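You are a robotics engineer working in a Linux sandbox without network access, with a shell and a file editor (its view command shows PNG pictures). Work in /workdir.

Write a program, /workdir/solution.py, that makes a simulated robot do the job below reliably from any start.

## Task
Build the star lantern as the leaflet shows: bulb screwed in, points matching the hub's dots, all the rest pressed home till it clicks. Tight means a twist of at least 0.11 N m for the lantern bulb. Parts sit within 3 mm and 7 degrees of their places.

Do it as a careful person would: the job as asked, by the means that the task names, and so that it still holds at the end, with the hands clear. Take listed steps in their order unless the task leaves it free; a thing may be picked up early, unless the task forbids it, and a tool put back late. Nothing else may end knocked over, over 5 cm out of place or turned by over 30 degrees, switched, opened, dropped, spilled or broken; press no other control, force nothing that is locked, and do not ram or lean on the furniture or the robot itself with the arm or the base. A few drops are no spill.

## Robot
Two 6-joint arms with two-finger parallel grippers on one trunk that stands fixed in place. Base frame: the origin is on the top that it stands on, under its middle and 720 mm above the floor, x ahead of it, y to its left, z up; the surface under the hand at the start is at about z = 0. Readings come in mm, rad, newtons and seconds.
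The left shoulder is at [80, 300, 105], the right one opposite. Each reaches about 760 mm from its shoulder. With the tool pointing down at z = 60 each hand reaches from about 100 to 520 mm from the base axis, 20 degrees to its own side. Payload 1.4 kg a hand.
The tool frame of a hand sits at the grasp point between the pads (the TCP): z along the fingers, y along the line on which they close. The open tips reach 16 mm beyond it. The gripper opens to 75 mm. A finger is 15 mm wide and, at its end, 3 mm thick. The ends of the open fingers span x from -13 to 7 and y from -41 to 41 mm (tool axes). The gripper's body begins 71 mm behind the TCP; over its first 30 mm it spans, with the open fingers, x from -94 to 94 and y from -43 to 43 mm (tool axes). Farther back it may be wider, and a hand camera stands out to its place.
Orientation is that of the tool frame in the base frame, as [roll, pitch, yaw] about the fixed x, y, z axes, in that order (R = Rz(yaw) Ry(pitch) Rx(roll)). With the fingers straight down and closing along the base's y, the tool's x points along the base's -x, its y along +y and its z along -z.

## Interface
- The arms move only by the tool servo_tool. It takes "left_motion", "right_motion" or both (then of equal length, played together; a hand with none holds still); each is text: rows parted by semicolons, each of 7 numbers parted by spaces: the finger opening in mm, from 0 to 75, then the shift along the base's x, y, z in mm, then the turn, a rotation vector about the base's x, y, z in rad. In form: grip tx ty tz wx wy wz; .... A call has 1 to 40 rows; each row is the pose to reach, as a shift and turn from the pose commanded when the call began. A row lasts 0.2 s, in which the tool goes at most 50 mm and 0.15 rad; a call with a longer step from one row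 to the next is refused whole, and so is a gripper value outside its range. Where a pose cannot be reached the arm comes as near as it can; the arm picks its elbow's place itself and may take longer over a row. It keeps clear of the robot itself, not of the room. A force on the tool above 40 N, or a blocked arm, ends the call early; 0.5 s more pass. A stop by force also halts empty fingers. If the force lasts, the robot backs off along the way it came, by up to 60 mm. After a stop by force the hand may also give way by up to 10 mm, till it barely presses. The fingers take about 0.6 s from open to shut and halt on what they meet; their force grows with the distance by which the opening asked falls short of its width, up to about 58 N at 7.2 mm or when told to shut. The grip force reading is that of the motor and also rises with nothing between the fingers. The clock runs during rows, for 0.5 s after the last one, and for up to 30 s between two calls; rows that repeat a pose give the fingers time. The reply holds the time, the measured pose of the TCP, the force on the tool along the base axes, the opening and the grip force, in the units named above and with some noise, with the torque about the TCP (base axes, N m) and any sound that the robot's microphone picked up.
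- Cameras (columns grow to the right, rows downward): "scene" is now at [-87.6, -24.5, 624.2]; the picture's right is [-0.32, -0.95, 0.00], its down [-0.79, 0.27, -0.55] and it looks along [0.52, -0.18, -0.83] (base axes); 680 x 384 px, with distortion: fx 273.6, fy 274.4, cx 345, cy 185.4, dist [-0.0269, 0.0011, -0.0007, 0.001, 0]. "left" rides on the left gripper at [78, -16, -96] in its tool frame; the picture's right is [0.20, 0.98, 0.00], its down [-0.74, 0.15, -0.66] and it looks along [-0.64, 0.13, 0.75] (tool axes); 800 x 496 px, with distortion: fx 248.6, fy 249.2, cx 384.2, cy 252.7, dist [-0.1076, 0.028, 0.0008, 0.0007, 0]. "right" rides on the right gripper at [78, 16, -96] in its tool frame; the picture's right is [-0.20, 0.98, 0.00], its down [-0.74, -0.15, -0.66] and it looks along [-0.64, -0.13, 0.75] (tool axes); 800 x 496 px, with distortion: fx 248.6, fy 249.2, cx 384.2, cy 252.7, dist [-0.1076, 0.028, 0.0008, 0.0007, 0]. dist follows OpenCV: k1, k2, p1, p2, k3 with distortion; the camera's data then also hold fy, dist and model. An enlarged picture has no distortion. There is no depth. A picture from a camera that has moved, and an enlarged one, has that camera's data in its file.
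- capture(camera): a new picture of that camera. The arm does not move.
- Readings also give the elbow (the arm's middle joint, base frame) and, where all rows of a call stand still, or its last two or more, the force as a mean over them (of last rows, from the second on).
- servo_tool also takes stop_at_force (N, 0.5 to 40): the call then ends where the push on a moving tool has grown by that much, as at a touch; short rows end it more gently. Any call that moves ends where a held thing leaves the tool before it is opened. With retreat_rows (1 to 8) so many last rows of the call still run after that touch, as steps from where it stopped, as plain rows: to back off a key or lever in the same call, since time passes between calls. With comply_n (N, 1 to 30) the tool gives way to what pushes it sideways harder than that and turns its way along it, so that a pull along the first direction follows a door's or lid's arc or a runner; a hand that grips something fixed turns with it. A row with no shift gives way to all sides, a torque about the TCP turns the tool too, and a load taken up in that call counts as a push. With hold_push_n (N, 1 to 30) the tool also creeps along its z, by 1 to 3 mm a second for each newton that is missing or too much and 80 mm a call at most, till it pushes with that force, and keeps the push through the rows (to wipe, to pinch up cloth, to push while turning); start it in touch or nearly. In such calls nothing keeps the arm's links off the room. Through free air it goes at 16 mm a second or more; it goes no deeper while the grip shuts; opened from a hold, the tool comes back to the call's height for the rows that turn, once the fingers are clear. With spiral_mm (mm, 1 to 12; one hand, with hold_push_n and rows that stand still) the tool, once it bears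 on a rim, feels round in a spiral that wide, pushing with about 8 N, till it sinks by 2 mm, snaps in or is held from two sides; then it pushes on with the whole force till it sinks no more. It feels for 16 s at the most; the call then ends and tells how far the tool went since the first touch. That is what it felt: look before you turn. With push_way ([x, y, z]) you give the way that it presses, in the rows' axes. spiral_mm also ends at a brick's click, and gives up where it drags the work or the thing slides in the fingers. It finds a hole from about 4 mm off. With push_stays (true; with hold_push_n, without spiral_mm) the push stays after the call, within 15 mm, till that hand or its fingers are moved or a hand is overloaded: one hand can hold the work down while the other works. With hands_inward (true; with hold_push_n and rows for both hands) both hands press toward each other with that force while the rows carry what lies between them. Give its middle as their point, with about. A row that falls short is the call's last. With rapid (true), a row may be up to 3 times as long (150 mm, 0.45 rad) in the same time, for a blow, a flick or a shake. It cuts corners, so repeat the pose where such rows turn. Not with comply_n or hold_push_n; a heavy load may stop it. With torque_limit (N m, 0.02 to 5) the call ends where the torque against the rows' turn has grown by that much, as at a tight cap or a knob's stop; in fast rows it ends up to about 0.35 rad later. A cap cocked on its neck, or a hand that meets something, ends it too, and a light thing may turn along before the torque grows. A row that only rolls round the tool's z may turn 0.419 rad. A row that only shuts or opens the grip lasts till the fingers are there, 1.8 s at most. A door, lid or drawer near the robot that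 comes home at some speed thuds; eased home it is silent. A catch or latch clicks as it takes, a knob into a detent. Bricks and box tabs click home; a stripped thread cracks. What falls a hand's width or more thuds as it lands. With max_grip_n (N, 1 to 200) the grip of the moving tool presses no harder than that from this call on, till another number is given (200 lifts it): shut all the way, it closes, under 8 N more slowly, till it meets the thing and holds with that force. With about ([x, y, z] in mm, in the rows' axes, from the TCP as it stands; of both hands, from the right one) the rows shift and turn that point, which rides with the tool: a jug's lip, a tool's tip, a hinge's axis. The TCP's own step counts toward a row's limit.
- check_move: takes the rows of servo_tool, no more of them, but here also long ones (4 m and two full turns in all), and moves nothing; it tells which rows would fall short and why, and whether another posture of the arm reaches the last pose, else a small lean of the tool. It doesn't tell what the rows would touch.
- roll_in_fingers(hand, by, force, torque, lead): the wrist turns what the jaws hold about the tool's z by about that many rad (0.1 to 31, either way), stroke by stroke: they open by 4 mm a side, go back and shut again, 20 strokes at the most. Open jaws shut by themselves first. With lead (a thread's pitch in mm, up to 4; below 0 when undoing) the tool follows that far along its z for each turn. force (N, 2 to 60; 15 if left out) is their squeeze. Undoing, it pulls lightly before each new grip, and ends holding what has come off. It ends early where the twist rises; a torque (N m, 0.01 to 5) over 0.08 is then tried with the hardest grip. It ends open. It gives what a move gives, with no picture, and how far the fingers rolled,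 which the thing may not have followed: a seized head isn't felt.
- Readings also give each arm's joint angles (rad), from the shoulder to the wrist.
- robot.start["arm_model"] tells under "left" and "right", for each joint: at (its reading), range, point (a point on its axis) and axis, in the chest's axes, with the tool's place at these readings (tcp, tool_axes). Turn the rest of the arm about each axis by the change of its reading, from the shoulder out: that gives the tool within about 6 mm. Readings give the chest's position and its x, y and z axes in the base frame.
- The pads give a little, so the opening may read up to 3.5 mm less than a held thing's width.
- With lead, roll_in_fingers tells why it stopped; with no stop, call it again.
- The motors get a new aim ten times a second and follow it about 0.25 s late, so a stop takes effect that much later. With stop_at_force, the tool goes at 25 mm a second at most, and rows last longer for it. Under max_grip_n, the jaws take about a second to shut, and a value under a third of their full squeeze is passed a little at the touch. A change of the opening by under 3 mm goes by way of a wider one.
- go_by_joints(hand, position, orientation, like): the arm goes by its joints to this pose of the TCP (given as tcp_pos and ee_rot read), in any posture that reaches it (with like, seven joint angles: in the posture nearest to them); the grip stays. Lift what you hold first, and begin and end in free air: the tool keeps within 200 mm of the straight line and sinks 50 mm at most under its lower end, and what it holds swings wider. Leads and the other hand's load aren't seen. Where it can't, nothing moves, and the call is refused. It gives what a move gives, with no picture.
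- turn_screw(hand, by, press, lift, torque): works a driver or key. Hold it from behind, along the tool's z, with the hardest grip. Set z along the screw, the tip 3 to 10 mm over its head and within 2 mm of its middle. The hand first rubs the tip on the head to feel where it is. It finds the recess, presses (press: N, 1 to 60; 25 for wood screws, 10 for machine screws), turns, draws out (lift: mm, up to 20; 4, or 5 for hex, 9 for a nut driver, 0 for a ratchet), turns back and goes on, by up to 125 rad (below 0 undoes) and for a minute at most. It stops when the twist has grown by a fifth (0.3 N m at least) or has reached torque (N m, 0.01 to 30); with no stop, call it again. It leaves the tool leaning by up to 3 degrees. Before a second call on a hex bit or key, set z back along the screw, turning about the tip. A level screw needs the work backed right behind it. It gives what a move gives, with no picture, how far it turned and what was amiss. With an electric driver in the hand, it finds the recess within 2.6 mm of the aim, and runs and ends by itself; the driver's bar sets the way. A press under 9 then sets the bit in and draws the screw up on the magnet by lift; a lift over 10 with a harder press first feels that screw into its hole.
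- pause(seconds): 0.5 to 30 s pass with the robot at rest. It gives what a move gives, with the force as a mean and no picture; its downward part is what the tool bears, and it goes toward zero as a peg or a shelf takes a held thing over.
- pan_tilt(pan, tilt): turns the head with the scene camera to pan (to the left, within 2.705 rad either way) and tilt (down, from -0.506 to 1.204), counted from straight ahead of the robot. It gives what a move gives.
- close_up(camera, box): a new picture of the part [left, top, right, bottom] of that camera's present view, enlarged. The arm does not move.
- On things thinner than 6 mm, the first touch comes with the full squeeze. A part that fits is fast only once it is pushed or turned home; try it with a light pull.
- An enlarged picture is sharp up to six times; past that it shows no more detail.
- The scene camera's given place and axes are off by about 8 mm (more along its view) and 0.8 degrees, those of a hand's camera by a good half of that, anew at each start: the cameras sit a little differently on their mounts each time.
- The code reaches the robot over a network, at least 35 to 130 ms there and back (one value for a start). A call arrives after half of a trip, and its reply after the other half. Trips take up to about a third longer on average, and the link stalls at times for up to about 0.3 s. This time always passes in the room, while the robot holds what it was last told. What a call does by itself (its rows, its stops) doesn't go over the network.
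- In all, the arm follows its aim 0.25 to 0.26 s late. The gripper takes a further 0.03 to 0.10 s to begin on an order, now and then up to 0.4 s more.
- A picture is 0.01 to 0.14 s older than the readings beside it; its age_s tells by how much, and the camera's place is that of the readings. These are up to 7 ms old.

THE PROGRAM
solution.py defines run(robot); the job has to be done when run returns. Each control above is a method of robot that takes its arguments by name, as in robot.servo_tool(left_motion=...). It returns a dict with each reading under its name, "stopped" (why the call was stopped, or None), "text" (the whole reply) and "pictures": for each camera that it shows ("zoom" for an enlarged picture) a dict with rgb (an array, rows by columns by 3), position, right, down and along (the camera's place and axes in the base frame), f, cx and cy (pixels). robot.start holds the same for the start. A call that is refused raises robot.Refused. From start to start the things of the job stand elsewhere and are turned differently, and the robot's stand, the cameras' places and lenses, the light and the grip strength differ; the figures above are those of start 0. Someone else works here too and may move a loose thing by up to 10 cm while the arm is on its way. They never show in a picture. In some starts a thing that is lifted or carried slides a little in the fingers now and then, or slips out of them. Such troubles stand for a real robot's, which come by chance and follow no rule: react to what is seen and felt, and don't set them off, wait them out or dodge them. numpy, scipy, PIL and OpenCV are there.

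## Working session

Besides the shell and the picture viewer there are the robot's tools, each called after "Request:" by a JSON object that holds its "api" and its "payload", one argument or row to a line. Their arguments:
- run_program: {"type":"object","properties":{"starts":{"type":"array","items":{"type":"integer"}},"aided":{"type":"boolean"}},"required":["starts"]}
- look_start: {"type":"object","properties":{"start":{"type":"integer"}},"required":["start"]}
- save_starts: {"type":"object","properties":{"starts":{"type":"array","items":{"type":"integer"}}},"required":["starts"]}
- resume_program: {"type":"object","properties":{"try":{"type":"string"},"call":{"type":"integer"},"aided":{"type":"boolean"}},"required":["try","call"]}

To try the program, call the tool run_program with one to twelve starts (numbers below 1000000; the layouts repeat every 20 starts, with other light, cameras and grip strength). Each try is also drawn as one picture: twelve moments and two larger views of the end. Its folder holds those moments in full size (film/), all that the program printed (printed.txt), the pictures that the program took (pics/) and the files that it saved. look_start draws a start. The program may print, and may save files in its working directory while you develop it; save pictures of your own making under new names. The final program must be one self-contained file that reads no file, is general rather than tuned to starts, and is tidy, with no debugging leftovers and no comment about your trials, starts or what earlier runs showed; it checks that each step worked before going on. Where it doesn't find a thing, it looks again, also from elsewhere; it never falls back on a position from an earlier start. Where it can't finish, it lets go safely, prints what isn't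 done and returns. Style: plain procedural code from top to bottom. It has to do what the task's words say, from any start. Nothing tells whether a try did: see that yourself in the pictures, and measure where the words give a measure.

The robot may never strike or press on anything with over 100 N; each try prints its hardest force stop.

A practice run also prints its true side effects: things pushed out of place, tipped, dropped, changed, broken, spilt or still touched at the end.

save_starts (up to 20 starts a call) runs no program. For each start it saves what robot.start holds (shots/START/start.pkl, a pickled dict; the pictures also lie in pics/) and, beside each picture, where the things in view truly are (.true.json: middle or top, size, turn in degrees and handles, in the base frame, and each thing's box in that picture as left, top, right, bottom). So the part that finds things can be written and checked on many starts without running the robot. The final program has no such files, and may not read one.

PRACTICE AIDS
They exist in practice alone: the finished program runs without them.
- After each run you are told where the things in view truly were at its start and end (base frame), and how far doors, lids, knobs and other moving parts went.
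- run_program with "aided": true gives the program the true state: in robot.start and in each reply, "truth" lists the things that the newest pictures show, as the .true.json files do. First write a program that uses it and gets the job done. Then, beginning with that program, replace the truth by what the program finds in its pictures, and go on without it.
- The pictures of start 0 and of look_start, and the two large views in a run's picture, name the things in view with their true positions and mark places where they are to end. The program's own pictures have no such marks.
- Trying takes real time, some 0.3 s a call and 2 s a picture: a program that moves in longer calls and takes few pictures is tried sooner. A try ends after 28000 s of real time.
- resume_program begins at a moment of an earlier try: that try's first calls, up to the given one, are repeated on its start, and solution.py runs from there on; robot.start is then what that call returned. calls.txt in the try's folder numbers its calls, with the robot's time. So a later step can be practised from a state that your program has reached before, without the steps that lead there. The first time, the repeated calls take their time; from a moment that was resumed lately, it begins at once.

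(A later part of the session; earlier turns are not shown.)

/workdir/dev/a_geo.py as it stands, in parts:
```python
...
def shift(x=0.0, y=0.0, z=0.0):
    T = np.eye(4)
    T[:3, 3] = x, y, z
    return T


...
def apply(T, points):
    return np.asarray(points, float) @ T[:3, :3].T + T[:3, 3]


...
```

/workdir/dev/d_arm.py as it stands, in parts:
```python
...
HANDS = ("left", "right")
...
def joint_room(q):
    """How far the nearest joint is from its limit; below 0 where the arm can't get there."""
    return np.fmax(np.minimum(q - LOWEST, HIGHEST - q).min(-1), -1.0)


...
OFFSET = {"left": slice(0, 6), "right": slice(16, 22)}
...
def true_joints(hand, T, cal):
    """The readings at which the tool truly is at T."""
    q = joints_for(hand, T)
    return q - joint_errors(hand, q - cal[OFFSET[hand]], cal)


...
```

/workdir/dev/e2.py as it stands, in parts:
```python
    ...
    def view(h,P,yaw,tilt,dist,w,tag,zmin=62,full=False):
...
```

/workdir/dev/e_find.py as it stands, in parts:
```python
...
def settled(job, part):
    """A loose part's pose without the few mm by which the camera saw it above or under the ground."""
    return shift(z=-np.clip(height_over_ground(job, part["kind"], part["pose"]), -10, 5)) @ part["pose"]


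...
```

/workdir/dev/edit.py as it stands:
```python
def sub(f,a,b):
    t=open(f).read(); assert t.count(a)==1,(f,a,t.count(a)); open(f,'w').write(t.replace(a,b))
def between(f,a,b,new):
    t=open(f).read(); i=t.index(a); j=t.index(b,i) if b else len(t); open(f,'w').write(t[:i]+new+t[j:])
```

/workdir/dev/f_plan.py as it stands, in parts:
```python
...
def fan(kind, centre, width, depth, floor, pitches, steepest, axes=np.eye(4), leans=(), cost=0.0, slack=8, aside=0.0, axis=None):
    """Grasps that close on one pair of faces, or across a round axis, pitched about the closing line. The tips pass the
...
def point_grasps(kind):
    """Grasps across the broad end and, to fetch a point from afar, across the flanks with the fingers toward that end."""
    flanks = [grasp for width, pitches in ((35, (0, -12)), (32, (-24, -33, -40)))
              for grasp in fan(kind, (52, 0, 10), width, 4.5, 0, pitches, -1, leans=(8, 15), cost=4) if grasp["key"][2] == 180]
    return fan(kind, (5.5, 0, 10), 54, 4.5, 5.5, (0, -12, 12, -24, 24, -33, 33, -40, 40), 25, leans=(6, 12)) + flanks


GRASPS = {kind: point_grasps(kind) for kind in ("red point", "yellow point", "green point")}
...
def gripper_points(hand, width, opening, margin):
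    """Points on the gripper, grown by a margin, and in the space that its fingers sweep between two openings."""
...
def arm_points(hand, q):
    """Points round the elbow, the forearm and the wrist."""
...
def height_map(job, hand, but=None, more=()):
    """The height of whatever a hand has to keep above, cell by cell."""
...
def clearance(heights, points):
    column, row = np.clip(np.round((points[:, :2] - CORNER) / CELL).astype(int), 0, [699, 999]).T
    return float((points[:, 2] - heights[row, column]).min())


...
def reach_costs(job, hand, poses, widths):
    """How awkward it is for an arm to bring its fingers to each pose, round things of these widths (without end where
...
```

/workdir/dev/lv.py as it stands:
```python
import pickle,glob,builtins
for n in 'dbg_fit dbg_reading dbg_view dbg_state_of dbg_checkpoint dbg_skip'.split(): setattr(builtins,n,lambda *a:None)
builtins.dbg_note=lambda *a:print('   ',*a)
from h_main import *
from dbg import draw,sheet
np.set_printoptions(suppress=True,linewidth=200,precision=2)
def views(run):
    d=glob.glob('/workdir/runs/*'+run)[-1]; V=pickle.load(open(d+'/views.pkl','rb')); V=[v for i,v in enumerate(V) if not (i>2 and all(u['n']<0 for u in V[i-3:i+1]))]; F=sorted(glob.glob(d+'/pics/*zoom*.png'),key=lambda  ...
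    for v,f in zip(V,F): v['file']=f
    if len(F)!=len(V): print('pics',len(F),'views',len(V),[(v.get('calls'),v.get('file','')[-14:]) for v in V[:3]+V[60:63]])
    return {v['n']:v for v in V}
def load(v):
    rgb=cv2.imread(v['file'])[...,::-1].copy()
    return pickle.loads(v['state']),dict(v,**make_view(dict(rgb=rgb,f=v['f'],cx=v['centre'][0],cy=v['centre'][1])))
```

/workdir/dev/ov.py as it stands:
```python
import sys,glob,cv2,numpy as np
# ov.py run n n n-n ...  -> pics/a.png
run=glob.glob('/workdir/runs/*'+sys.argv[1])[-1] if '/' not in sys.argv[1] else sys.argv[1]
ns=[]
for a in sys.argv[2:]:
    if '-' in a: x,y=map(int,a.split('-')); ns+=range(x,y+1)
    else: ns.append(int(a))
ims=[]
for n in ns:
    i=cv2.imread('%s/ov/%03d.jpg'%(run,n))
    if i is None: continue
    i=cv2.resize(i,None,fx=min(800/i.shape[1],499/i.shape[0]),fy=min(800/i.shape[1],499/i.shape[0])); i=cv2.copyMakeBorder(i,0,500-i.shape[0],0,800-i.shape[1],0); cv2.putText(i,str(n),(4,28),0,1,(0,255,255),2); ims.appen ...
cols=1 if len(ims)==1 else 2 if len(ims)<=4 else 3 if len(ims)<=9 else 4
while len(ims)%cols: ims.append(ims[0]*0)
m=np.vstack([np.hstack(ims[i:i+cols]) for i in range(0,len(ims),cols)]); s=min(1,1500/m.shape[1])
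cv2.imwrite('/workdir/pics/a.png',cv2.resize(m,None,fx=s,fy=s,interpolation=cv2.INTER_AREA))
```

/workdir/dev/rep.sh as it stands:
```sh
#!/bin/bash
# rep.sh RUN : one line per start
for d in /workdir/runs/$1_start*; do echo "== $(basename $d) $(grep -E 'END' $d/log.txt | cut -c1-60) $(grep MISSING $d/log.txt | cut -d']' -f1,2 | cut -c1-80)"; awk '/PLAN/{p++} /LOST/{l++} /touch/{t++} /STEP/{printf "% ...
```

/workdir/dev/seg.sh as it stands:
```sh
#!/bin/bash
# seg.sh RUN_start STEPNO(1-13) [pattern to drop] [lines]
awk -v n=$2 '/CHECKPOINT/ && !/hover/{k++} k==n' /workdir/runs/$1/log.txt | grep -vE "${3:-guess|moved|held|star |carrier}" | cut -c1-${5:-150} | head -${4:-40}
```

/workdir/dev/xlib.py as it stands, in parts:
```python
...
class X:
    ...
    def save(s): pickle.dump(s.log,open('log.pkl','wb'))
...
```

```bash
cd /workdir/dev; ./rep.sh 023; python3 t_err.py 023 battery bulb | tail -15; echo; ./seg.sh 023_start14 8 "guess|held|star |carrier" 60 170
```

```text
== 023_start14 [441 594s p144] END real 1249 [92 94s p56] MISSING [
bulb:168s/p2/t1 batt:46s/p1/t1 batt:65s/p2/t1 red:33s/p1/t1 yell:34s/p1/t1 yell:67s/p2/t1 gree:33s/p1/t1 gree-FAIL:52s/p20/t0 
== 023_start17 [591 777s p207] END real 1728 [116 126s p65] MISSING [
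bulb:168s/p1/t1 batt:31s/p1/t1 batt:32s/p1/t1 red:63s/p2/t1 yell:34s/p1/t1 yell:57s/p2/t1 gree:39s/p1/t1 gree:48s/p2/t1 ring:31s/p1/t1 dome:31s/p1/t1 tass:38s/p1/t1 tass:46s/p2/t1 loop:28s/p1/t1 
== 023_start21 [645 852s p213] END real 1892 [67 69s p41] MISSING [
bulb:163s/p1/t1 batt:35s/p1/t1 batt:42s/p1/t1 red:57s/p2/t1 yell:37s/p1/t1 yell:61s/p2/t1 gree:54s/p2/t1 gree:100s/p3/t1 ring:34s/p1/t1 dome:39s/p2/t1 tass:42s/p1/t1 tass:88s/p2/t1 loop:28s/p1/t1 
== 023_start26 [621 774s p249] END real 1603 [114 116s p70] MISSING [
bulb:184s/p1/t1 batt:33s/p1/t1 batt:42s/p1/t1 red:101s/p3/t1 yell:54s/p2/t1 yell-FAIL:244s/p7/t0 
== 023_start36 [669 856s p212] END real 1928 [57 59s p35] MISSING [
bulb:162s/p1/t1 batt:30s/p1/t1 batt:233s/p10/t1 red:59s/p2/t1 yell:42s/p1/t1 yell:44s/p1/t1 gree:34s/p1/t1 gree:41s/p1/t1 ring:27s/p1/t1 dome:32s/p1/t1 tass:29s/p1/t1 tass:34s/p1/t1 loop:28s/p1/t1 
== 023_start40 [712 936s p237] END real 2067 [57 57s p39] MISSING [
bulb:174s/p1/t1 batt:32s/p1/t1 batt:30s/p1/t1 red:97s/p4/t1 yell:36s/p1/t1 yell:75s/p2/t1 gree:34s/p1/t1 gree:70s/p2/t1 ring:26s/p1/t1 dome:31s/p1/t1 tass:181s/p2/t8 tass:62s/p2/t1 loop:27s/p1/t1 
== 023_start43 [609 783s p207] END real 1870 [53 54s p33] MISSING [
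bulb:164s/p1/t1 batt:33s/p1/t1 batt:30s/p1/t1 red:32s/p1/t1 yell:36s/p1/t1 yell:45s/p1/t1 gree:31s/p1/t1 gree:74s/p2/t1 ring:32s/p1/t1 dome:33s/p2/t1 tass:38s/p1/t1 tass:148s/p2/t5 loop:29s/p1/t1 
== 023_start45 [657 916s p224] END real 2048 [116 138s p65] MISSING [
bulb:174s/p1/t1 batt:34s/p1/t1 batt:33s/p1/t1 red:84s/p3/t1 yell:34s/p1/t1 yell:33s/p1/t1 gree:94s/p3/t1 gree:71s/p2/t1 ring:30s/p1/t1 dome:36s/p1/t1 tass:73s/p2/t1 tass:46s/p1/t1 loop:30s/p1/t1 
== 023_start51 [731 999s p237] END real 2090 [100 119s p54] MISSING [
bulb:161s/p1/t1 batt:30s/p1/t1 batt:32s/p1/t1 red:69s/p2/t1 yell:37s/p1/t1 yell:62s/p2/t1 gree:35s/p1/t1 gree:38s/p1/t1 ring:28s/p1/t1 dome:29s/p1/t1 tass:65s/p2/t1 tass:263s/p10/t1 loop:28s/p1/t1 
== 023_start55 [616 855s p202] END real 1859 [101 120s p59] MISSING [
bulb:168s/p1/t1 batt:29s/p1/t1 batt:79s/p5/t1 red:77s/p2/t1 yell:46s/p1/t1 yell:72s/p2/t1 gree:37s/p1/t1 gree:78s/p2/t1 ring:30s/p1/t1 dome:29s/p1/t1 tass:28s/p1/t1 tass:30s/p1/t1 loop:28s/p1/t1 
== 023_start62 [545 767s p179] END real 1712 [54 54s p35] MISSING [
bulb:161s/p1/t1 batt:31s/p1/t1 batt:33s/p1/t1 red:36s/p1/t1 yell:35s/p2/t1 yell:31s/p1/t1 gree:32s/p1/t1 gree:34s/p1/t1 ring:35s/p1/t1 dome:36s/p1/t1 tass:144s/p5/t1 tass:68s/p2/t1 loop:34s/p1/t1 
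== 023_start9 [606 771s p204] END real 1779 [91 98s p52] MISSING [
bulb:184s/p2/t1 batt:30s/p1/t1 batt:36s/p1/t1 red:69s/p2/t1 yell:38s/p1/t1 yell:53s/p2/t1 gree:28s/p1/t1 gree:62s/p2/t1 ring:38s/p1/t1 dome:30s/p1/t1 tass:29s/p1/t1 tass:44s/p1/t1 loop:29s/p1/t1 
023_start45 72 right -0.5 [-0.6  0.1 -0.4] [ 0.7 -0.   8.1]
023_start45 85 right 0.7 [-0.6 -0.1 -0.4] [-0.5 -0.1 10.3]
023_start45 94 right 0.7 [-0.4 -0.5 -0.3] [ 1.  -0.   9.8]
023_start51 61 right 0.5 [-0.3 -0.4 -0.3] [0.  0.  9.2]
023_start51 74 right -0.2 [ 0.4 -0.   0.3] [-0.3  0.1 11.4]
023_start51 83 right -0.1 [-0.1  0.2 -0. ] [-0.   0.  12.2]
023_start55 66 right -0.3 [-0.6 -0.4 -0.5] [ 0.1  0.  10.5]
023_start55 79 right 0.0 [-0.3  0.4 -0.1] [ 0.4 -0.   9.8]
023_start55 90 right 0.0 [ 0.8 -0.1  0.5] [ 1.6  0.  11.5]
023_start62 42 left -0.4 [-0.1  0.5 -0.1] [-0.8 -0.  10.1]
023_start62 55 left 0.0 [-0.  -0.1 -0. ] [ 2.7 -0.   9.5]
023_start62 64 left -0.8 [-0.  -0.5  0. ] [ 0.8 -0.   8.8]
/023_start9 67 right -0.2 [-0.3  0.5 -0.2] [ 1.1 -0.   9.3]
/023_start9 80 right -0.7 [0.2 0.9 0.3] [-0.5 -0.1 10.4]
/023_start9 89 right -0.3 [-0.5  0.1 -0.4] [ 0.  -0.1  7.4]

[399 540s p137] CHECKPOINT green point real 1159
[399 540s p137] PLAN green point left (54, 0, 180, 33) -12 37.9 False [270. 349.   9.] [0. 0. 1.]
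[401 545s p138] seen from above green point [-5.3  4.   0.3] [ 0.6  0.4 -0.2] 27.495338697478694 1.5
[402 545s p138] TEXT None left hand out of reach, approached as far as the arm can: row 3 (row 3: the arm would meet the robot's body; short by 3.0 mm and 0.0 rad) [1.0, 
[403 546s p138] TEXT None left hand out of reach, approached as far as the arm can: row 2 (row 2: the arm would meet the robot's body; short by 7.0 mm and 0.0 rad) [0.6, 
[403 548s p138] PLAN green point left (54, 0, 180, 40) -6 43.9 False [270. 349.   9.] [0. 0. 1.]
[405 549s p139] seen from above green point [-0.   0.1 -0.2] [ 0.   0.6 -0.1] 31.850095345582176 1.5
[406 549s p139] TEXT None left hand out of reach, approached as far as the arm can: row 1 (row 1: the arm would meet the robot's body; short by 5.0 mm and 0.0 rad) [0.7, 
[407 551s p139] TEXT None left hand out of reach, approached as far as the arm can: row 2 (row 2: the arm would meet the robot's body; short by 7.0 mm and 0.0 rad) [1.3, 
[407 552s p139] PLAN green point left (54, 0, 180, 40) -6 50.0 False [270. 349.   9.] [0. 0. 1.]
[409 553s p140] seen from above green point [ 0.  -0.4 -0.1] [-0.1  0.1 -0.1] 36.99038719721174 1.5
[410 553s p140] TEXT None left hand out of reach, approached as far as the arm can: row 2 (row 2: the arm would meet the robot's body; short by 12.0 mm and 0.0 rad) [-0.7
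[411 555s p140] TEXT None left hand out of reach, approached as far as the arm can: row 2 (row 2: the arm would meet the robot's body; short by 5.0 mm and 0.0 rad) [0.2, 
[411 556s p140] PLAN green point left (54, 0, 180, 40) -6 55.2 False [270. 349.   9.] [0. 0. 1.]
[413 557s p141] seen from above green point [-0.2 -0.   0. ] [ 0.2  0.  -0.3] 41.87799685695553 1.5
[414 557s p141] TEXT None left hand out of reach, approached as far as the arm can: row 2 (row 2: the arm would meet the robot's body; short by 14.0 mm and 0.0 rad) [0.6,
[415 558s p141] TEXT None left hand out of reach, approached as far as the arm can: row 2 (row 2: the arm would meet the robot's body; short by 7.0 mm and 0.0 rad) [-0.6,
[415 559s p141] PLAN green point left (54, 0, 180, 40) -6 60.1 False [270. 349.   9.] [0. 0. 1.]
[417 561s p142] seen from above green point [-0.3  0.9  0.2] [-0.1 -0.4  0.3] 47.04167191553484 0
[418 561s p142] TEXT None left hand out of reach, approached as far as the arm can: row 1 (row 1: the arm would meet the robot's body; short by 4.0 mm and 0.0 rad) [0.7, 
[419 562s p142] TEXT None left hand out of reach, approached as far as the arm can: row 2 (row 2: the arm would meet the robot's body; short by 14.0 mm and 0.0 rad) [0.2,
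[419 563s p142] PLAN green point left (54, 0, 180, 40) -6 63.7 False [270. 349.   9.] [0. 0. 1.]
[421 565s p143] seen from above green point [ 0.7 -0.2 -0.1] [ 0.1  0.3 -0.1] 51.36317415806512 1.5
[422 565s p143] TEXT None left hand out of reach, approached as far as the arm can: row 2 (row 2: the arm would meet the robot's body; short by 15.0 mm and 0.0 rad) [0.4,
[423 566s p143] TEXT None left hand out of reach, approached as far as the arm can: row 3 (row 3: the arm would meet the robot's body; short by 4.0 mm and 0.0 rad) [1.5, 
[423 567s p143] PLAN green point left (54, 0, 180, 40) -6 69.5 False [270. 349.   9.] [0. 0. 1.]
[425 569s p144] seen from above green point [-0.1 -0.6 -0.1] [-0.1  0.2 -0.1] 56.745330486735256 1.5
[426 569s p144] TEXT None left hand out of reach, approached as far as the arm can: row 2 (row 2: the arm would meet the robot's body; short by 7.0 mm and 0.0 rad) [-0.8,
[427 571s p144] PLAN green point left (54, 0, 180, 24) -12 74.9 True [292. 126.   9.] [0. 0. 1.]
[428 571s p144] TEXT None left hand out of reach, approached as far as the arm can: row 1 (row 1: the arm would meet the robot's body; short by 12.0 mm and 0.105 rad) [-0
[428 573s p144] no way left [ 0.97230704 -0.28697933  2.37738321  1.33469049  1.37996361  0.49228908] False
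[428 573s p144] PLAN green point left (54, 0, 180, 24) -12 79.9 True [292. 126.   9.] [0. 0. 1.]
[429 573s p144] TEXT None left hand out of reach, approached as far as the arm can: row 1 (row 1: the arm would meet the robot's body; short by 4.0 mm and 0.07 rad) [0.2,
[429 575s p144] no way left [ 0.97230704 -0.28697933  2.37738321  1.33469049  1.37996361  0.49228908] False
[429 575s p144] PLAN green point left (54, 0, 180, 24) -12 84.9 True [292. 126.   9.] [0. 0. 1.]
[430 575s p144] TEXT None left hand out of reach, approached as far as the arm can: row 1 (row 1: the arm would meet the robot's body; short by 8.0 mm and 0.087 rad) [-0.
[430 576s p144] no way left [ 0.97230704 -0.28697933  2.37738321  1.33469049  1.37996361  0.49228908] False
[430 576s p144] PLAN green point left (54, 0, 180, 24) -12 89.9 True [292. 126.   9.] [0. 0. 1.]
[431 576s p144] TEXT None left hand out of reach, approached as far as the arm can: row 1 (row 1: the arm would meet the robot's body; short by 7.0 mm and 0.087 rad) [-0.
[431 578s p144] no way left [ 0.97230704 -0.28697933  2.37738321  1.33469049  1.37996361  0.49228908] False
[431 578s p144] PLAN green point left (54, 0, 180, 24) -12 94.9 True [292. 126.   9.] [0. 0. 1.]
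[432 578s p144] TEXT None left hand out of reach, approached as far as the arm can: row 1 (row 1: the arm would meet the robot's body; short by 8.0 mm and 0.087 rad) [0.0
[432 579s p144] no way left [ 0.97230704 -0.28697933  2.37738321  1.33469049  1.37996361  0.49228908] False
[432 579s p144] PLAN green point left (54, 0, 180, 24) -12 99.9 True [292. 126.   9.] [0. 0. 1.]
[433 579s p144] TEXT None left hand out of reach, approached as far as the arm can: row 1 (row 1: the arm would meet the robot's body; short by 8.0 mm and 0.087 rad) [0.1
[433 581s p144] no way left [ 0.97230704 -0.28697933  2.37738321  1.33469049  1.37996361  0.49228908] False
[433 581s p144] PLAN green point left (54, 0, 180, 24) -12 104.9 True [292. 126.   9.] [0. 0. 1.]
[434 581s p144] TEXT None left hand out of reach, approached as far as the arm can: row 1 (row 1: the arm would meet the robot's body; short by 7.0 mm and 0.087 rad) [0.4
[434 582s p144] no way left [ 0.97230704 -0.28697933  2.37738321  1.33469049  1.37996361  0.49228908] False
[434 582s p144] PLAN green point left (54, 0, 180, 24) -12 109.9 True [292. 126.   9.] [0. 0. 1.]
[435 582s p144] TEXT None left hand out of reach, approached as far as the arm can: row 1 (row 1: the arm would meet the robot's body; short by 8.0 mm and 0.087 rad) [-0.
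[435 584s p144] no way left [ 0.97230704 -0.28697933  2.37738321  1.33469049  1.37996361  0.49228908] False
[435 584s p144] PLAN green point left (54, 0, 180, 24) -12 114.9 True [292. 126.   9.] [0. 0. 1.]
[436 584s p144] TEXT None left hand out of reach, approached as far as the arm can: row 1 (row 1: the arm would meet the robot's body; short by 7.0 mm and 0.087 rad) [-0.
[436 586s p144] no way left [ 0.97230704 -0.28697933  2.37738321  1.33469049  1.37996361  0.49228908] False
[436 586s p144] PLAN green point left (54, 0, 180, 24) -12 119.9 True [292. 126.   9.] [0. 0. 1.]
[437 586s p144] TEXT None left hand out of reach, approached as far as the arm can: row 1 (row 1: the arm would meet the robot's body; short by 7.0 mm and 0.087 rad) [0.9
[437 587s p144] no way left [ 0.97230704 -0.28697933  2.37738321  1.33469049  1.37996361  0.49228908] False
[437 587s p144] PLAN green point left (54, 0, 180, 24) -12 124.9 True [292. 126.   9.] [0. 0. 1.]
[438 587s p144] TEXT None left hand out of reach, approached as far as the arm can: row 1 (row 1: the arm would meet the robot's body; short by 7.0 mm and 0.087 rad) [0.3
```

```bash
cd /workdir/dev; ./seg.sh 023_start26 6 "guess|star |carrier" 90 170
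```

```text
[410 530s p143] CHECKPOINT yellow point real 1147
[410 530s p143] PLAN yellow point left (32, 0, 180, -33) 0 21.8 False [424. -25.   9.] [0. 0. 1.]
[413 539s p144] seen from above yellow point [-1.8 -5.   1.6] [ 1.6  1.4 -0.6] inf 0
[413 539s p144] PLAN yellow point left (32, 0, 180, -40) 0 27.7 False [424. -25.   9.] [0. 0. 1.]
[415 541s p145] seen from above yellow point [ 0.7 -0.2 -1.1] [-0.4 -1.   0.1] 7.895238463781645 0
[418 544s p145] moved, off by [-1.3 -1.  -4.4] [ 0.3  0.6 -0.1]
[419 544s p146] approach 22 quality 0.43 off [-1.6  1.8 -3. ]
[420 545s p146] moved, off by [-0.3 -0.8  0.2] [-0.   0.1 -0.1]
[421 545s p147] approach 0 quality 0.43 off [0.4 1.6 0.7]
[422 545s p147] TEXT stopped in row 1 (left hand): the held thing left the tool; the commanded pose is now the measured one stopped in row 1 (left hand): the held thing l
[423 549s p147] gripped yellow point 0.0 39.1
[425 551s p147] PLAN yellow point left (32, 0, 180, -33) 0 31.5 False [424. -25.   9.] [0. 0. 1.]
[429 553s p150] seen from above yellow point [ 67.4 -29.8   0.5] [ 0.5  0.2 16.4] inf 0
[429 553s p150] NO PLAN yellow point [(array([711.,  94.,   9.]), array([ 0.02, -0.01,  1.  ]))]
[458 584s p165] no way right None True
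[465 592s p169] NO PLAN yellow point [(array([702.,  99.,  11.]), array([0.05, 0.  , 1.  ]))]
[494 623s p184] no way right None True
[500 632s p187] NO PLAN yellow point [(array([707.,  99.,   9.]), array([ 0.04, -0.02,  1.  ]))]
[529 663s p202] no way right None True
[536 671s p206] NO PLAN yellow point [(array([704.,  99.,  10.]), array([ 0.04, -0.02,  1.  ]))]
[565 702s p221] no way right None True
[570 710s p223] no way left None True
[573 716s p224] no way right None True
[596 744s p236] no way right None True
[599 748s p237] late [ 0.001 -0.017  0.029 -0.017  0.001  0.005]
[621 774s p249] no way right None True
[621 774s p249] STEP yellow point False 244s
[621 774s p249] END real 1603
```

```bash
cd /workdir/dev; python3 ov.py 023_start26 144-150; grep -n "yellow point left (3" /workdir/runs/0{19,20,23}_start*/log.txt | cut -c1-170; grep -n "point .* (3[25], " /workdir/runs/0{17,18,19,20,23}_start*/log.txt | cut -c1-170
```

```text
/workdir/runs/023_start26/log.txt:343:[410 530s p143] PLAN yellow point left (32, 0, 180, -33) 0 21.8 False [424. -25.   9.] [0. 0. 1.]
/workdir/runs/023_start26/log.txt:348:[413 539s p144] PLAN yellow point left (32, 0, 180, -40) 0 27.7 False [424. -25.   9.] [0. 0. 1.]
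/workdir/runs/023_start26/log.txt:359:[425 551s p147] PLAN yellow point left (32, 0, 180, -33) 0 31.5 False [424. -25.   9.] [0. 0. 1.]
/workdir/runs/020_start21/log.txt:279:[318 456s p97] PLAN red point right (35, 0, 180, 0) 0 14.1 False [ 396. -485.    9.] [0. 0. 1.]
/workdir/runs/023_start26/log.txt:343:[410 530s p143] PLAN yellow point left (32, 0, 180, -33) 0 21.8 False [424. -25.   9.] [0. 0. 1.]
/workdir/runs/023_start26/log.txt:348:[413 539s p144] PLAN yellow point left (32, 0, 180, -40) 0 27.7 False [424. -25.   9.] [0. 0. 1.]
/workdir/runs/023_start26/log.txt:359:[425 551s p147] PLAN yellow point left (32, 0, 180, -33) 0 31.5 False [424. -25.   9.] [0. 0. 1.]
```

View /workdir/pics/a.png

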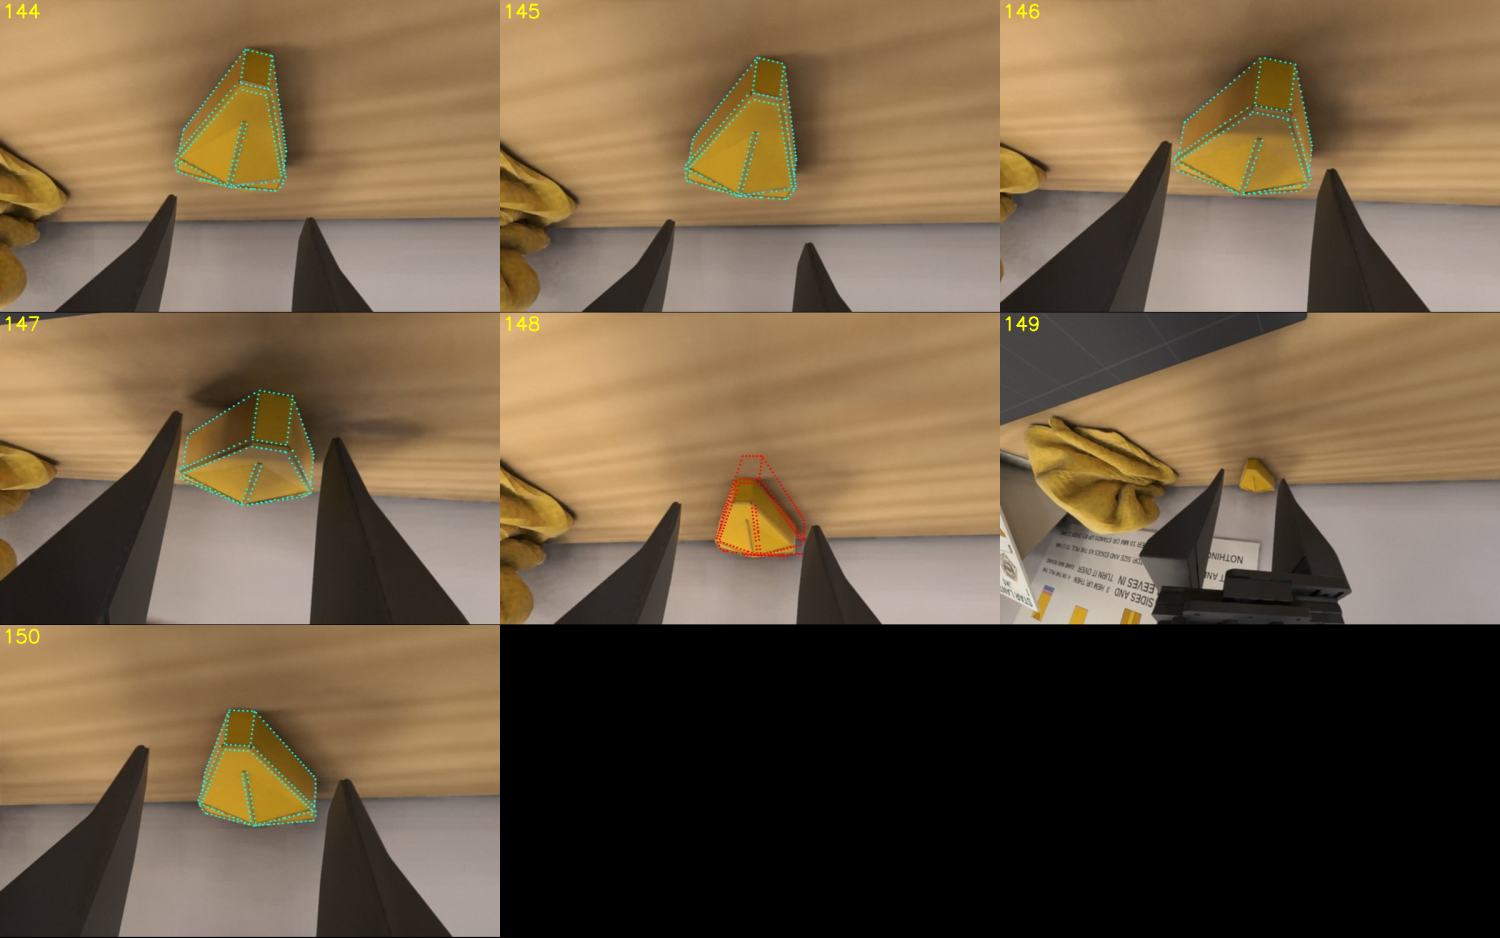

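```bash
cd /workdir/dev; ls /workdir/runs | grep -E "start(14|34|6|26|46)$"; for r in /workdir/runs/01[6-9]_start14 /workdir/runs/01[6-9]_start6; do echo $r; grep -E "PLAN (green|yellow)|STEP (green|yellow)" $r/log.txt | cut -c1-130 | head -12; done; cat lv.py e8.py; cat t_plan.py
```

```text
014_start6
016_start6
019_start6
020_start14
020_start26
023_start14
023_start26
/workdir/runs/01[6-9]_start14
/workdir/runs/016_start6
/workdir/runs/019_start6
[364 458s p132] PLAN green point left (54, 0, 0, 0) 6 7.5 False [285. 114.   9.] [0. 0. 1.]
[385 486s p138] PLAN yellow point right (54, 0, 0, 0) 0 1.5 True [ 400. -156.    9.] [0. 0. 1.]
[410 520s p147] STEP yellow point True 62s
[410 520s p147] NO PLAN yellow point [(array([642., 115.,  14.]), array([0.02, 0.  , 1.  ]))]
[413 528s p148] NO PLAN yellow point [(array([641., 113.,  11.]), array([0.03, 0.  , 1.  ]))]
[447 565s p165] NO PLAN yellow point [(array([644., 114.,  10.]), array([0.02, 0.01, 1.  ]))]
[449 568s p166] NO PLAN yellow point [(array([643., 113.,   9.]), array([0.02, 0.  , 1.  ]))]
[485 605s p184] NO PLAN yellow point [(array([642., 114.,  10.]), array([0.03, 0.01, 1.  ]))]
[487 608s p185] NO PLAN yellow point [(array([642., 112.,  10.]), array([ 0.02, -0.01,  1.  ]))]
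[489 611s p186] NO PLAN yellow point [(array([649., 115.,   5.]), array([-0.02,  0.01,  1.  ]))]
[489 611s p186] STEP yellow point False 92s
import pickle,glob,builtins
for n in 'dbg_fit dbg_reading dbg_view dbg_state_of dbg_checkpoint dbg_skip'.split(): setattr(builtins,n,lambda *a:None)
builtins.dbg_note=lambda *a:print('   ',*a)
from h_main import *
from dbg import draw,sheet
np.set_printoptions(suppress=True,linewidth=200,precision=2)
def views(run):
    d=glob.glob('/workdir/runs/*'+run)[-1]; V=pickle.load(open(d+'/views.pkl','rb')); V=[v for i,v in enumerate(V) if not (i>2 and all(u['n']<0 for u in V[i-3:i+1]))]; F=sorted(glob.glob(d+'/pics/*zoom*.png'),key=lambda f:int(f.split('/')[-1].split('_')[0]))
    for v,f in zip(V,F): v['file']=f
    if len(F)!=len(V): print('pics',len(F),'views',len(V),[(v.get('calls'),v.get('file','')[-14:]) for v in V[:3]+V[60:63]])
    return {v['n']:v for v in V}
def load(v):
    rgb=cv2.imread(v['file'])[...,::-1].copy()
    return pickle.loads(v['state']),dict(v,**make_view(dict(rgb=rgb,f=v['f'],cx=v['centre'][0],cy=v['centre'][1])))
def dev_run(robot):
    job = begin(robot)
    rng = np.random.default_rng(0)
    out = []
    hand = "right"
    origin = read_pose(job["reading"], hand)
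    while len(out) < 700:
        r, a = rng.uniform(70, 210), rng.uniform(-1.5, 1.2)
        T = shift(*(shoulder(hand) * [1, 1, 0] + [r * math.cos(a), r * math.sin(a), rng.uniform(15, 110)])) @ frame(turn=np.r_[rng.normal(0, 0.35, 2), 0]) @ spin("z", rng.uniform(-180, 180)) @ DOWN
        q = joints_for(hand, T)
        if joint_room(q) < 0.04: continue
        q0 = joints(job, hand)
        mid = np.r_[q[0], q0[1:5], q[5]]
        rows = []
        for k in list(np.linspace(q0, mid, 4)[1:]) + list(np.linspace(mid, q, 4)[1:]):
            U = tool_at(hand, k)
            rows.append(" ".join("%.4f" % v for v in (60, *(U[:3, 3] - origin[:3, 3]), *turn_of(U @ inv(origin)))))
        try:
            text = robot.check_move(right_motion=";".join(rows))["text"]
        except robot.Refused as e:
            text = "REFUSED " + str(e)
        out.append((q, text))
    pickle.dump(out, open("self.pkl", "wb"))
    print(out[0][1]); print(out[1][1])
import time,builtins,sys,pickle
from f_plan import *
from truth import things
NAME={'red star point':'red point','yellow star point':'yellow point','green star point':'green point','lantern bulb':'bulb','short battery':'battery','locking ring':'ring','lantern dome':'dome','tassel':'tassel','hanging loop':'loop'}
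def world(s,sign=1):
    L=things(s%20); b=np.array([t for t in L if t['name']=='hanging loop'][0]['centre'])+[109,330,0]
    cal=np.zeros(41); cal[HUB_PLACE]=b[0]-2,b[1],0
    if s>=20:
        rng=np.random.default_rng(s); sign=rng.choice([-1,1])
        for h in HANDS: cal[OFFSET[h]]=np.radians(rng.normal(size=6)*[1,1.3,1.3,2,2,2])
    job=dict(cal=cal,parts=[],hub_found=True,failures=[],left={},right={})
    for t in L:
        if t['name'] in NAME:
            k=NAME[t['name']]; tilt=t['tilt']; A=spin('z',t['yaw']+90)
            if k=='tassel': A=A@spin('y',-5)@spin('x',sign*tilt*(tilt>8))
            elif tilt>60: A=A@spin('y',90)
            c=t['centre']; T=shift(c[0],c[1],0)@resting(k,A); T=shift(z=-height_over_ground(job,k,T))@T
            job['parts'].append(dict(kind=k,pose=T,state='loose',truth=t))
    for h in HANDS: job[h]['parking']=choose_parking(job,h)
    return job
def say(pl): return '%s%.0f%s'%(pl['pick']['hand'][0],pl['cost'],'' if pl['mounts'] else '*')
if __name__=='__main__':
  for s in map(int,sys.argv[1:]):
    job=world(s); t=time.time(); out=[]
    for kind,seat in STEPS:
        for p in job['parts']:
            if p['state']=='loose' and in_the_way(job,p,kind,seat):
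                pl=plan(job,p,dict(STEPS)[p['kind']],True); out.append('ASIDE:%s:%s'%(p['kind'][:3],pl and say(pl)))
                if pl: p['pose']=pl['put']['part']@pl['put']['hold']@inv(pl['pick']['hold'])
        c=[p for p in job['parts'] if p['kind']==kind and p['state']=='loose']
        if not c: out.append(kind[:3]+':?'); continue
        P=[(plan(job,p,seat),p) for p in c]; pl,p=min(P,key=lambda x:x[0]['cost'] if x[0] else 1e9)
        out.append('%s:%s'%(kind[:3],say(pl)+(str(pl['pick']['key'][1:]).replace(' ','') if kind=='tassel' else '') if pl else 'NONE'+str((p['truth']['centre'],p['truth']['yaw'],p['truth']['tilt']))))
        p.update(state='mounted',pose=seat)
    print(s,job['cal'][38:40],' '.join(out),'%.0fs'%(time.time()-t),flush=True)grep: /workdir/runs/01[6-9]_start14/log.txt: No such file or directory
```

```bash
cd /workdir/dev; python3 ov.py 023_start14 138-140 144; python3 - <<'EOF'
from PIL import Image
a=Image.open('/workdir/pics/a.png'); b=Image.open('/workdir/runs/023_start14/film.png'); print(a.size,b.size)
b=b.crop((0,int(b.size[1]*0.6),b.size[0],b.size[1])); b=b.resize((1500,int(b.size[1]*1500/b.size[0])))
c=Image.new('RGB',(1500,a.size[1]+b.size[1])); c.paste(a,(0,0)); c.paste(b,(0,a.size[1])); c.save('/workdir/pics/b.png')
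EOF
```

```text
(1500, 938) (1280, 1000)
```

View /workdir/pics/b.png

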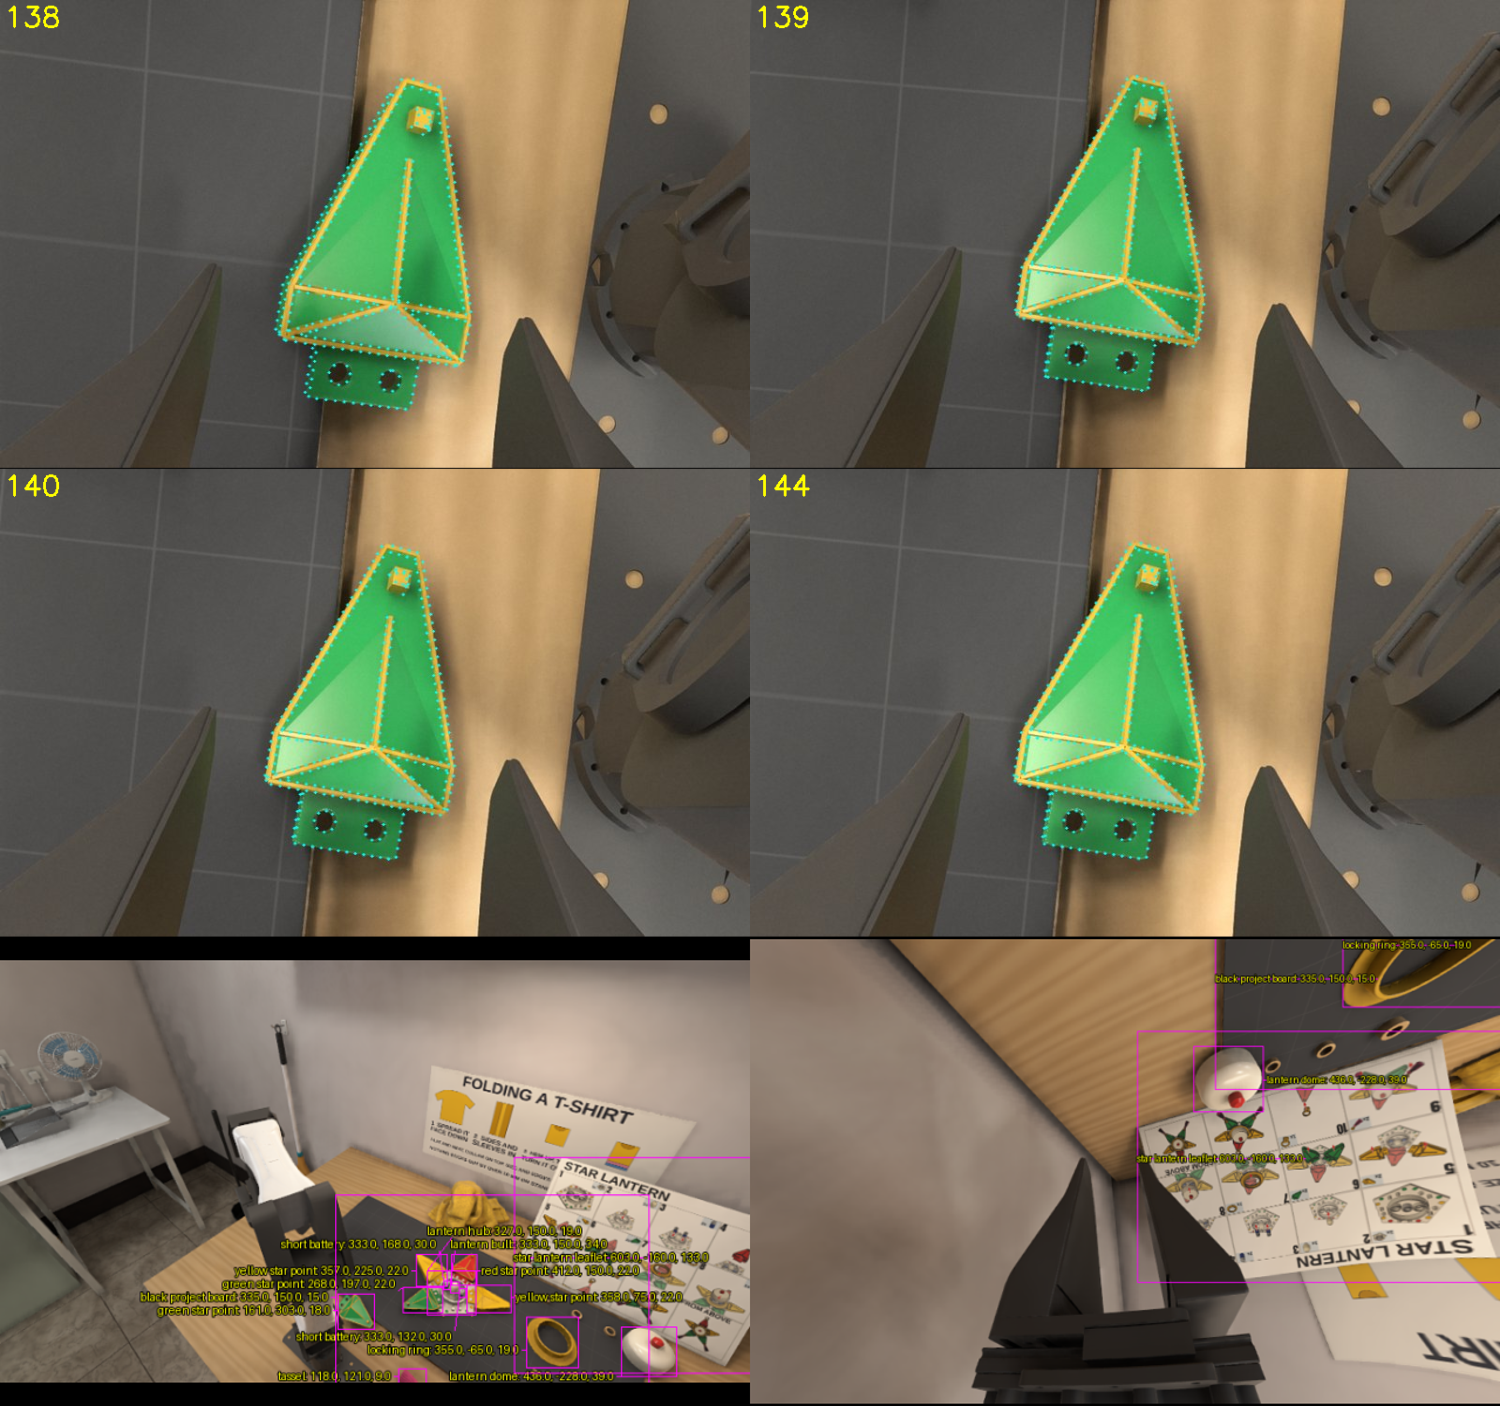

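```bash
cd /workdir/dev; ./r <<'EOF'
from lv import *
V=views('023_start26'); job,view=load(V[145])
part=[p for p in job['parts'] if p['kind']=='yellow point' and p['state']=='loose'][0]
print(part['pose'], [t for t in view['truth'] if 'yellow star' in t['name']], np.degrees(job['cal'][OFFSET['left']]))
P=settled(job,part); H=height_map(job,'left',part)
for x in (5.5,11.5):
  for g in fan('yellow point',(x,0,10),54,4.5,5.5,(-33,-40,-44,-47,-50,-54),25,leans=(6,)):
    if g['key'][2]!=180 or g['lean']: continue
    T=P@g['tool']; q=true_joints('left',T,job['cal'])
    (c,),(goal,)=reach_costs(job,'left',T[None],np.array([54.]))
    print(x,g['key'],g['lean'],q, joint_room(q), joint_room(true_joints('left',shift(z=30)@T,job['cal'])), c, [round(clearance(H,apply(T,gripper_points('left',54,64,m))),1) for m in (1,2.5,5)])
print(job['reading']['left_tcp_pos'])
import pickle
s=pickle.load(open('/workdir/shots/6/start.pkl','rb')); print([j['range'] for j in s['arm_model']['left']['joints']] if 'joints' in s['arm_model']['left'] else s['arm_model']['left'])
EOF
```

```text
[[ -0.87  -0.49   0.04 664.98]
 [  0.48  -0.87  -0.02 101.14]
 [  0.05   0.     1.    -3.99]
 [  0.     0.     0.     1.  ]] [{'name': 'yellow star point', 'centre': [406.0, -125.0, 22.0], 'size': [54.0, 91.0, 25.0], 'yaw': -17.0, 'tilt': 0, 'foot_top_z': [9.0, 34.0]}, {'name': 'yellow star point', 'centre': [639.0, 120.0, 13.0], 'size': [54.0, 91.0, 25.0], 'yaw': 61.0, 'tilt': 0, 'foot_top_z': [0.0, 25.0]}] [-0.77  0.24 -0.43 -1.44  0.78 -0.86]
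5.5 (54, 0, 180, -33) 0 [nan nan nan nan nan nan] -1.0 -1.0 inf [2.7, 2.0, 0.7]
5.5 (54, 0, 180, -40) 0 [-0.28  1.25  0.35  0.92  1.43 -0.16] -0.19582687631842788 -1.0 inf [2.3, 1.4, -0.1]
5.5 (54, 0, 180, -44) 0 [-0.27  1.05  0.77  0.63  1.41 -0.15] 0.22498441632285837 0.08103695911874587 6.0722053700676515 [2.1, 1.2, -0.5]
5.5 (54, 0, 180, -47) 0 [-0.27  0.98  0.94  0.48  1.4  -0.14] 0.38735509456788275 0.2868528229078877 3.638302893778186 [0.7, -1.4, -4.9]
5.5 (54, 0, 180, -50) 0 [-0.27  0.93  1.07  0.35  1.39 -0.14] 0.5165041689253209 0.43614546981099367 4.042675677112041 [-6.2, -8.3, -11.8]
5.5 (54, 0, 180, -54) 0 [-0.26  0.88  1.21  0.19  1.38 -0.13] 0.6590546742390542 0.5949614401696202 4.612950499736098 [-16.8, -18.0, -21.0]
11.5 (54, 0, 180, -33) 0 [nan nan nan nan nan nan] -1.0 -1.0 inf [3.0, 2.3, 1.0]
11.5 (54, 0, 180, -40) 0 [-0.28  1.14  0.56  0.82  1.42 -0.16] 0.011237684659744285 -1.0 inf [2.6, 1.7, 0.2]
11.5 (54, 0, 180, -44) 0 [-0.27  1.01  0.85  0.59  1.41 -0.15] 0.30243541519550465 0.17985694728937562 4.45583749841745 [2.4, 1.5, -0.2]
11.5 (54, 0, 180, -47) 0 [-0.27  0.95  1.    0.46  1.4  -0.15] 0.44878864412683883 0.3560309406450979 3.638302893778186 [1.0, -1.1, -4.6]
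11.5 (54, 0, 180, -50) 0 [-0.26  0.9   1.12  0.33  1.39 -0.14] 0.56939661452646 0.4929885833733447 4.042675677112041 [-5.9, -8.0, -11.5]
11.5 (54, 0, 180, -54) 0 [-0.26  0.85  1.26  0.17  1.37 -0.13] 0.7051242954323973 0.6429789031145312 4.612950499736098 [-16.5, -17.7, -20.7]
[610.2, 135.4, 72.9]
{'at': [0.00803, 0.43843, 0.0, 1.32977, 1.38754, 1.5605, 0.01239], 'range': [[-2.58309, 3.01942], [-1.53589, 2.05949], [0.0, 0.0], [0.03491, 3.05433], [-1.53589, 1.53589], [0.03491, 3.10669], [-2.05949, 2.05949]], 'point': [[60.0, 300.0, -40.9], [80.0, 299.8, 0.0], [80.0, 299.8, 0.0], [192.1, 298.9, 239.1], [444.1, 296.9, 249.8], [482.5, 296.6, 175.3], [442.5, 296.5, 140.6]], 'axis': [[0.0, 0.0, -1.0], [0.0081, 1.0, 0.0], [0.0, 0.0, 0.0], [0.0081, 1.0, 0.0], [0.0081, 1.0, 0.0], [0.9999, -0.0081, -0.0142], [0.0143, 0.0101, 0.9998]], 'slides': [False, False, False, False, False, False, False], 'tcp': [396.7, 295.0, 10.2], 'tool_axes': [[-0.9999, -0.0042, 0.0143], [-0.0044, 0.9999, -0.0101], [-0.0143, -0.0101, -0.9998]]}
```

```bash
cd /workdir/dev; ./r <<'EOF'
from edit import *
between('f_plan.py','def point_grasps(kind):','GRASPS = {kind', '''def point_grasps(kind):
    """Grasps across the broad end; the steepest ones, which fetch a point from afar, hold it by its front corners."""
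    return (fan(kind, (5.5, 0, 10), 54, 4.5, 5.5, (0, -12, 12, -24, 24, -33, 33, -40, 40), 25, leans=(6, 12)) +
            fan(kind, (11.5, 0, 11), 54, 4.5, 0, (-38, -43, -46), -1, leans=(6, 12), cost=2) +
            [grasp for grasp in fan(kind, (52, 0, 10), 35, 4.5, 0, [0], -1, leans=(8, 15), cost=12) if grasp["key"][2] == 180])


''')
EOF
sed -n 48,60p f_plan.py; ./r <<'EOF'
from lv import *
V=views('023_start14'); job,view=load(V[139]); job['failures']=[]
part=[p for p in job['parts'] if p['kind']=='green point' and p['state']=='loose'][0]
print(part['pose'], job['left']['parking'], job['right']['parking'])
P=settled(job,part)
for hand in HANDS:
  H=height_map(job,hand,part)
  for g in GRASPS['green point']:
    T=P@g['tool']; q=true_joints(hand,T,job['cal'])
    (c,),(goal,)=reach_costs(job,hand,T[None],np.array([54.]))
    if c<40: print(hand,g['key'],g['lean'],q, '%.2f'%joint_room(q), '%.1f'%c, [round(clearance(H,apply(goal,gripper_points(hand,54,64,m))),1) for m in (1,2.5,5)], round(clearance(H,arm_points(hand,q))))
EOF
```

```text
            [grasp for grasp in fan(kind, (52, 0, 10), 35, 4.5, 0, [0], -1, leans=(8, 15), cost=12) if grasp["key"][2] == 180])


GRASPS = {kind: point_grasps(kind) for kind in ("red point", "yellow point", "green point")}
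GRASPS["bulb"] = fan("bulb", (0, 0, 21), 18, 5, 14, (0, -15, 15, -30, 30, -50, 50, -90, 90, -70, 70), 50)
GRASPS["battery"] = fan("battery", (0, 0, 22), 12, 4, 16, (0, -15, 15, -30, 30, -50, 50, -90, 90, -70, 70), 50)
GRASPS["ring"] = fan("ring", (0, 0, 13), 71.2, 6, 6, (0, -15, 15, -30, 30), 30)
GRASPS["dome"] = fan("dome", (0, 0, 51.5), 17.4, 4.5, 47, (0, -15, 15, -30, 30), 30)
GRASPS["loop"] = (fan("loop", (0, 0, 6.5), 13.7, 2.5, 3.8, (0, -15, 15, -30, 30), 30, leans=(8,)) +
                  eye_grasps("loop", (0, -15, 15, -30, 30), 12))
GRASPS["tassel"] = (fan("tassel", (0, 0, 6.5), 13.7, 2.5, 3.4, range(-36, 37, 12), 36, leans=(8, 16)) +
                    eye_grasps("tassel", range(-54, 55, 9), 4) + skirt_grasps())
TOOLS = {kind: np.array([grasp["tool"] for grasp in grasps]) for kind, grasps in GRASPS.items()}
[[ -0.02   0.97  -0.24 149.03]
 [ -1.    -0.03  -0.01 338.38]
 [ -0.01   0.24   0.97   7.74]
 [  0.     0.     0.     1.  ]] [ 1.2  -0.25  1.75  1.35  1.57  0.  ] [-0.2  -0.25  1.75  1.35  1.57  0.  ]
left (54, 0, 180, 24) -12 [ 0.99 -0.19  2.54  1.07  1.37  0.48] 0.46 33.0 [3.0, 2.4, 1.4] 105
left (54, 0, 180, 33) 0 [ 1.17 -0.02  2.53  1.05  1.22  0.17] 0.47 37.6 [-12.0, -12.8, -14.1] 81
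left (54, 0, 180, 33) -6 [ 1.1  -0.01  2.51  1.07  1.28  0.29] 0.47 32.3 [3.3, 2.5, 1.2] 83
left (54, 0, 180, 33) -12 [1.04 0.01 2.49 1.08 1.33 0.4 ] 0.45 27.5 [0.9, 0.0, -1.3] 84
left (54, 0, 180, 40) 0 [1.17 0.13 2.48 1.08 1.21 0.12] 0.45 31.0 [0.1, -1.1, -10.7] 64
left (54, 0, 180, 40) 6 [1.23 0.14 2.5  1.08 1.16 0.01] 0.46 39.8 [-11.2, -11.9, -13.1] 61
left (54, 0, 180, 40) -6 [1.12 0.14 2.46 1.1  1.26 0.23] 0.44 27.2 [2.9, 2.0, 0.4] 66
left (54, 0, 180, 40) -12 [1.07 0.15 2.44 1.11 1.3  0.34] 0.42 24.0 [0.8, -0.2, -1.8] 67
right (54, 0, 180, -40) 6 [ 1.46  1.08  0.73  0.65  1.79 -0.25] 0.18 13.5 [-2000.2, -2001.6, -2004.0] -1888
right (54, 0, 180, -43) 0 [ 1.43  0.98  0.93  0.52  1.68 -0.21] 0.38 3.8 [-1999.2, -2000.5, -2002.8] -1828
right (54, 0, 180, -43) 6 [ 1.46  0.98  0.96  0.48  1.77 -0.26] 0.41 6.5 [-2000.2, -2001.7, -2004.2] -1891
right (54, 0, 180, -43) -6 [ 1.4   0.99  0.9   0.56  1.58 -0.16] 0.35 4.0 [-1995.7, -1996.9, -1999.0] -1825
right (54, 0, 180, -43) -12 [ 1.37  1.    0.86  0.59  1.48 -0.11] 0.31 4.5 [-1992.1, -1993.2, -1995.0] -1824
right (54, 0, 180, -46) 0 [ 1.43  0.93  1.05  0.4   1.66 -0.22] 0.50 4.2 [-1999.3, -2001.7, -2005.7] -1833
right (54, 0, 180, -46) 6 [ 1.46  0.93  1.08  0.36  1.76 -0.27] 0.53 7.0 [-2001.2, -2003.7, -2007.8] -1896
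right (54, 0, 180, -46) -6 [ 1.4   0.94  1.03  0.43  1.57 -0.16] 0.48 4.0 [-1995.8, -1997.2, -2001.1] -1830
right (54, 0, 180, -46) -12 [ 1.37  0.95  1.    0.46  1.48 -0.1 ] 0.45 4.0 [-1992.1, -1993.3, -1996.2] -1829
```

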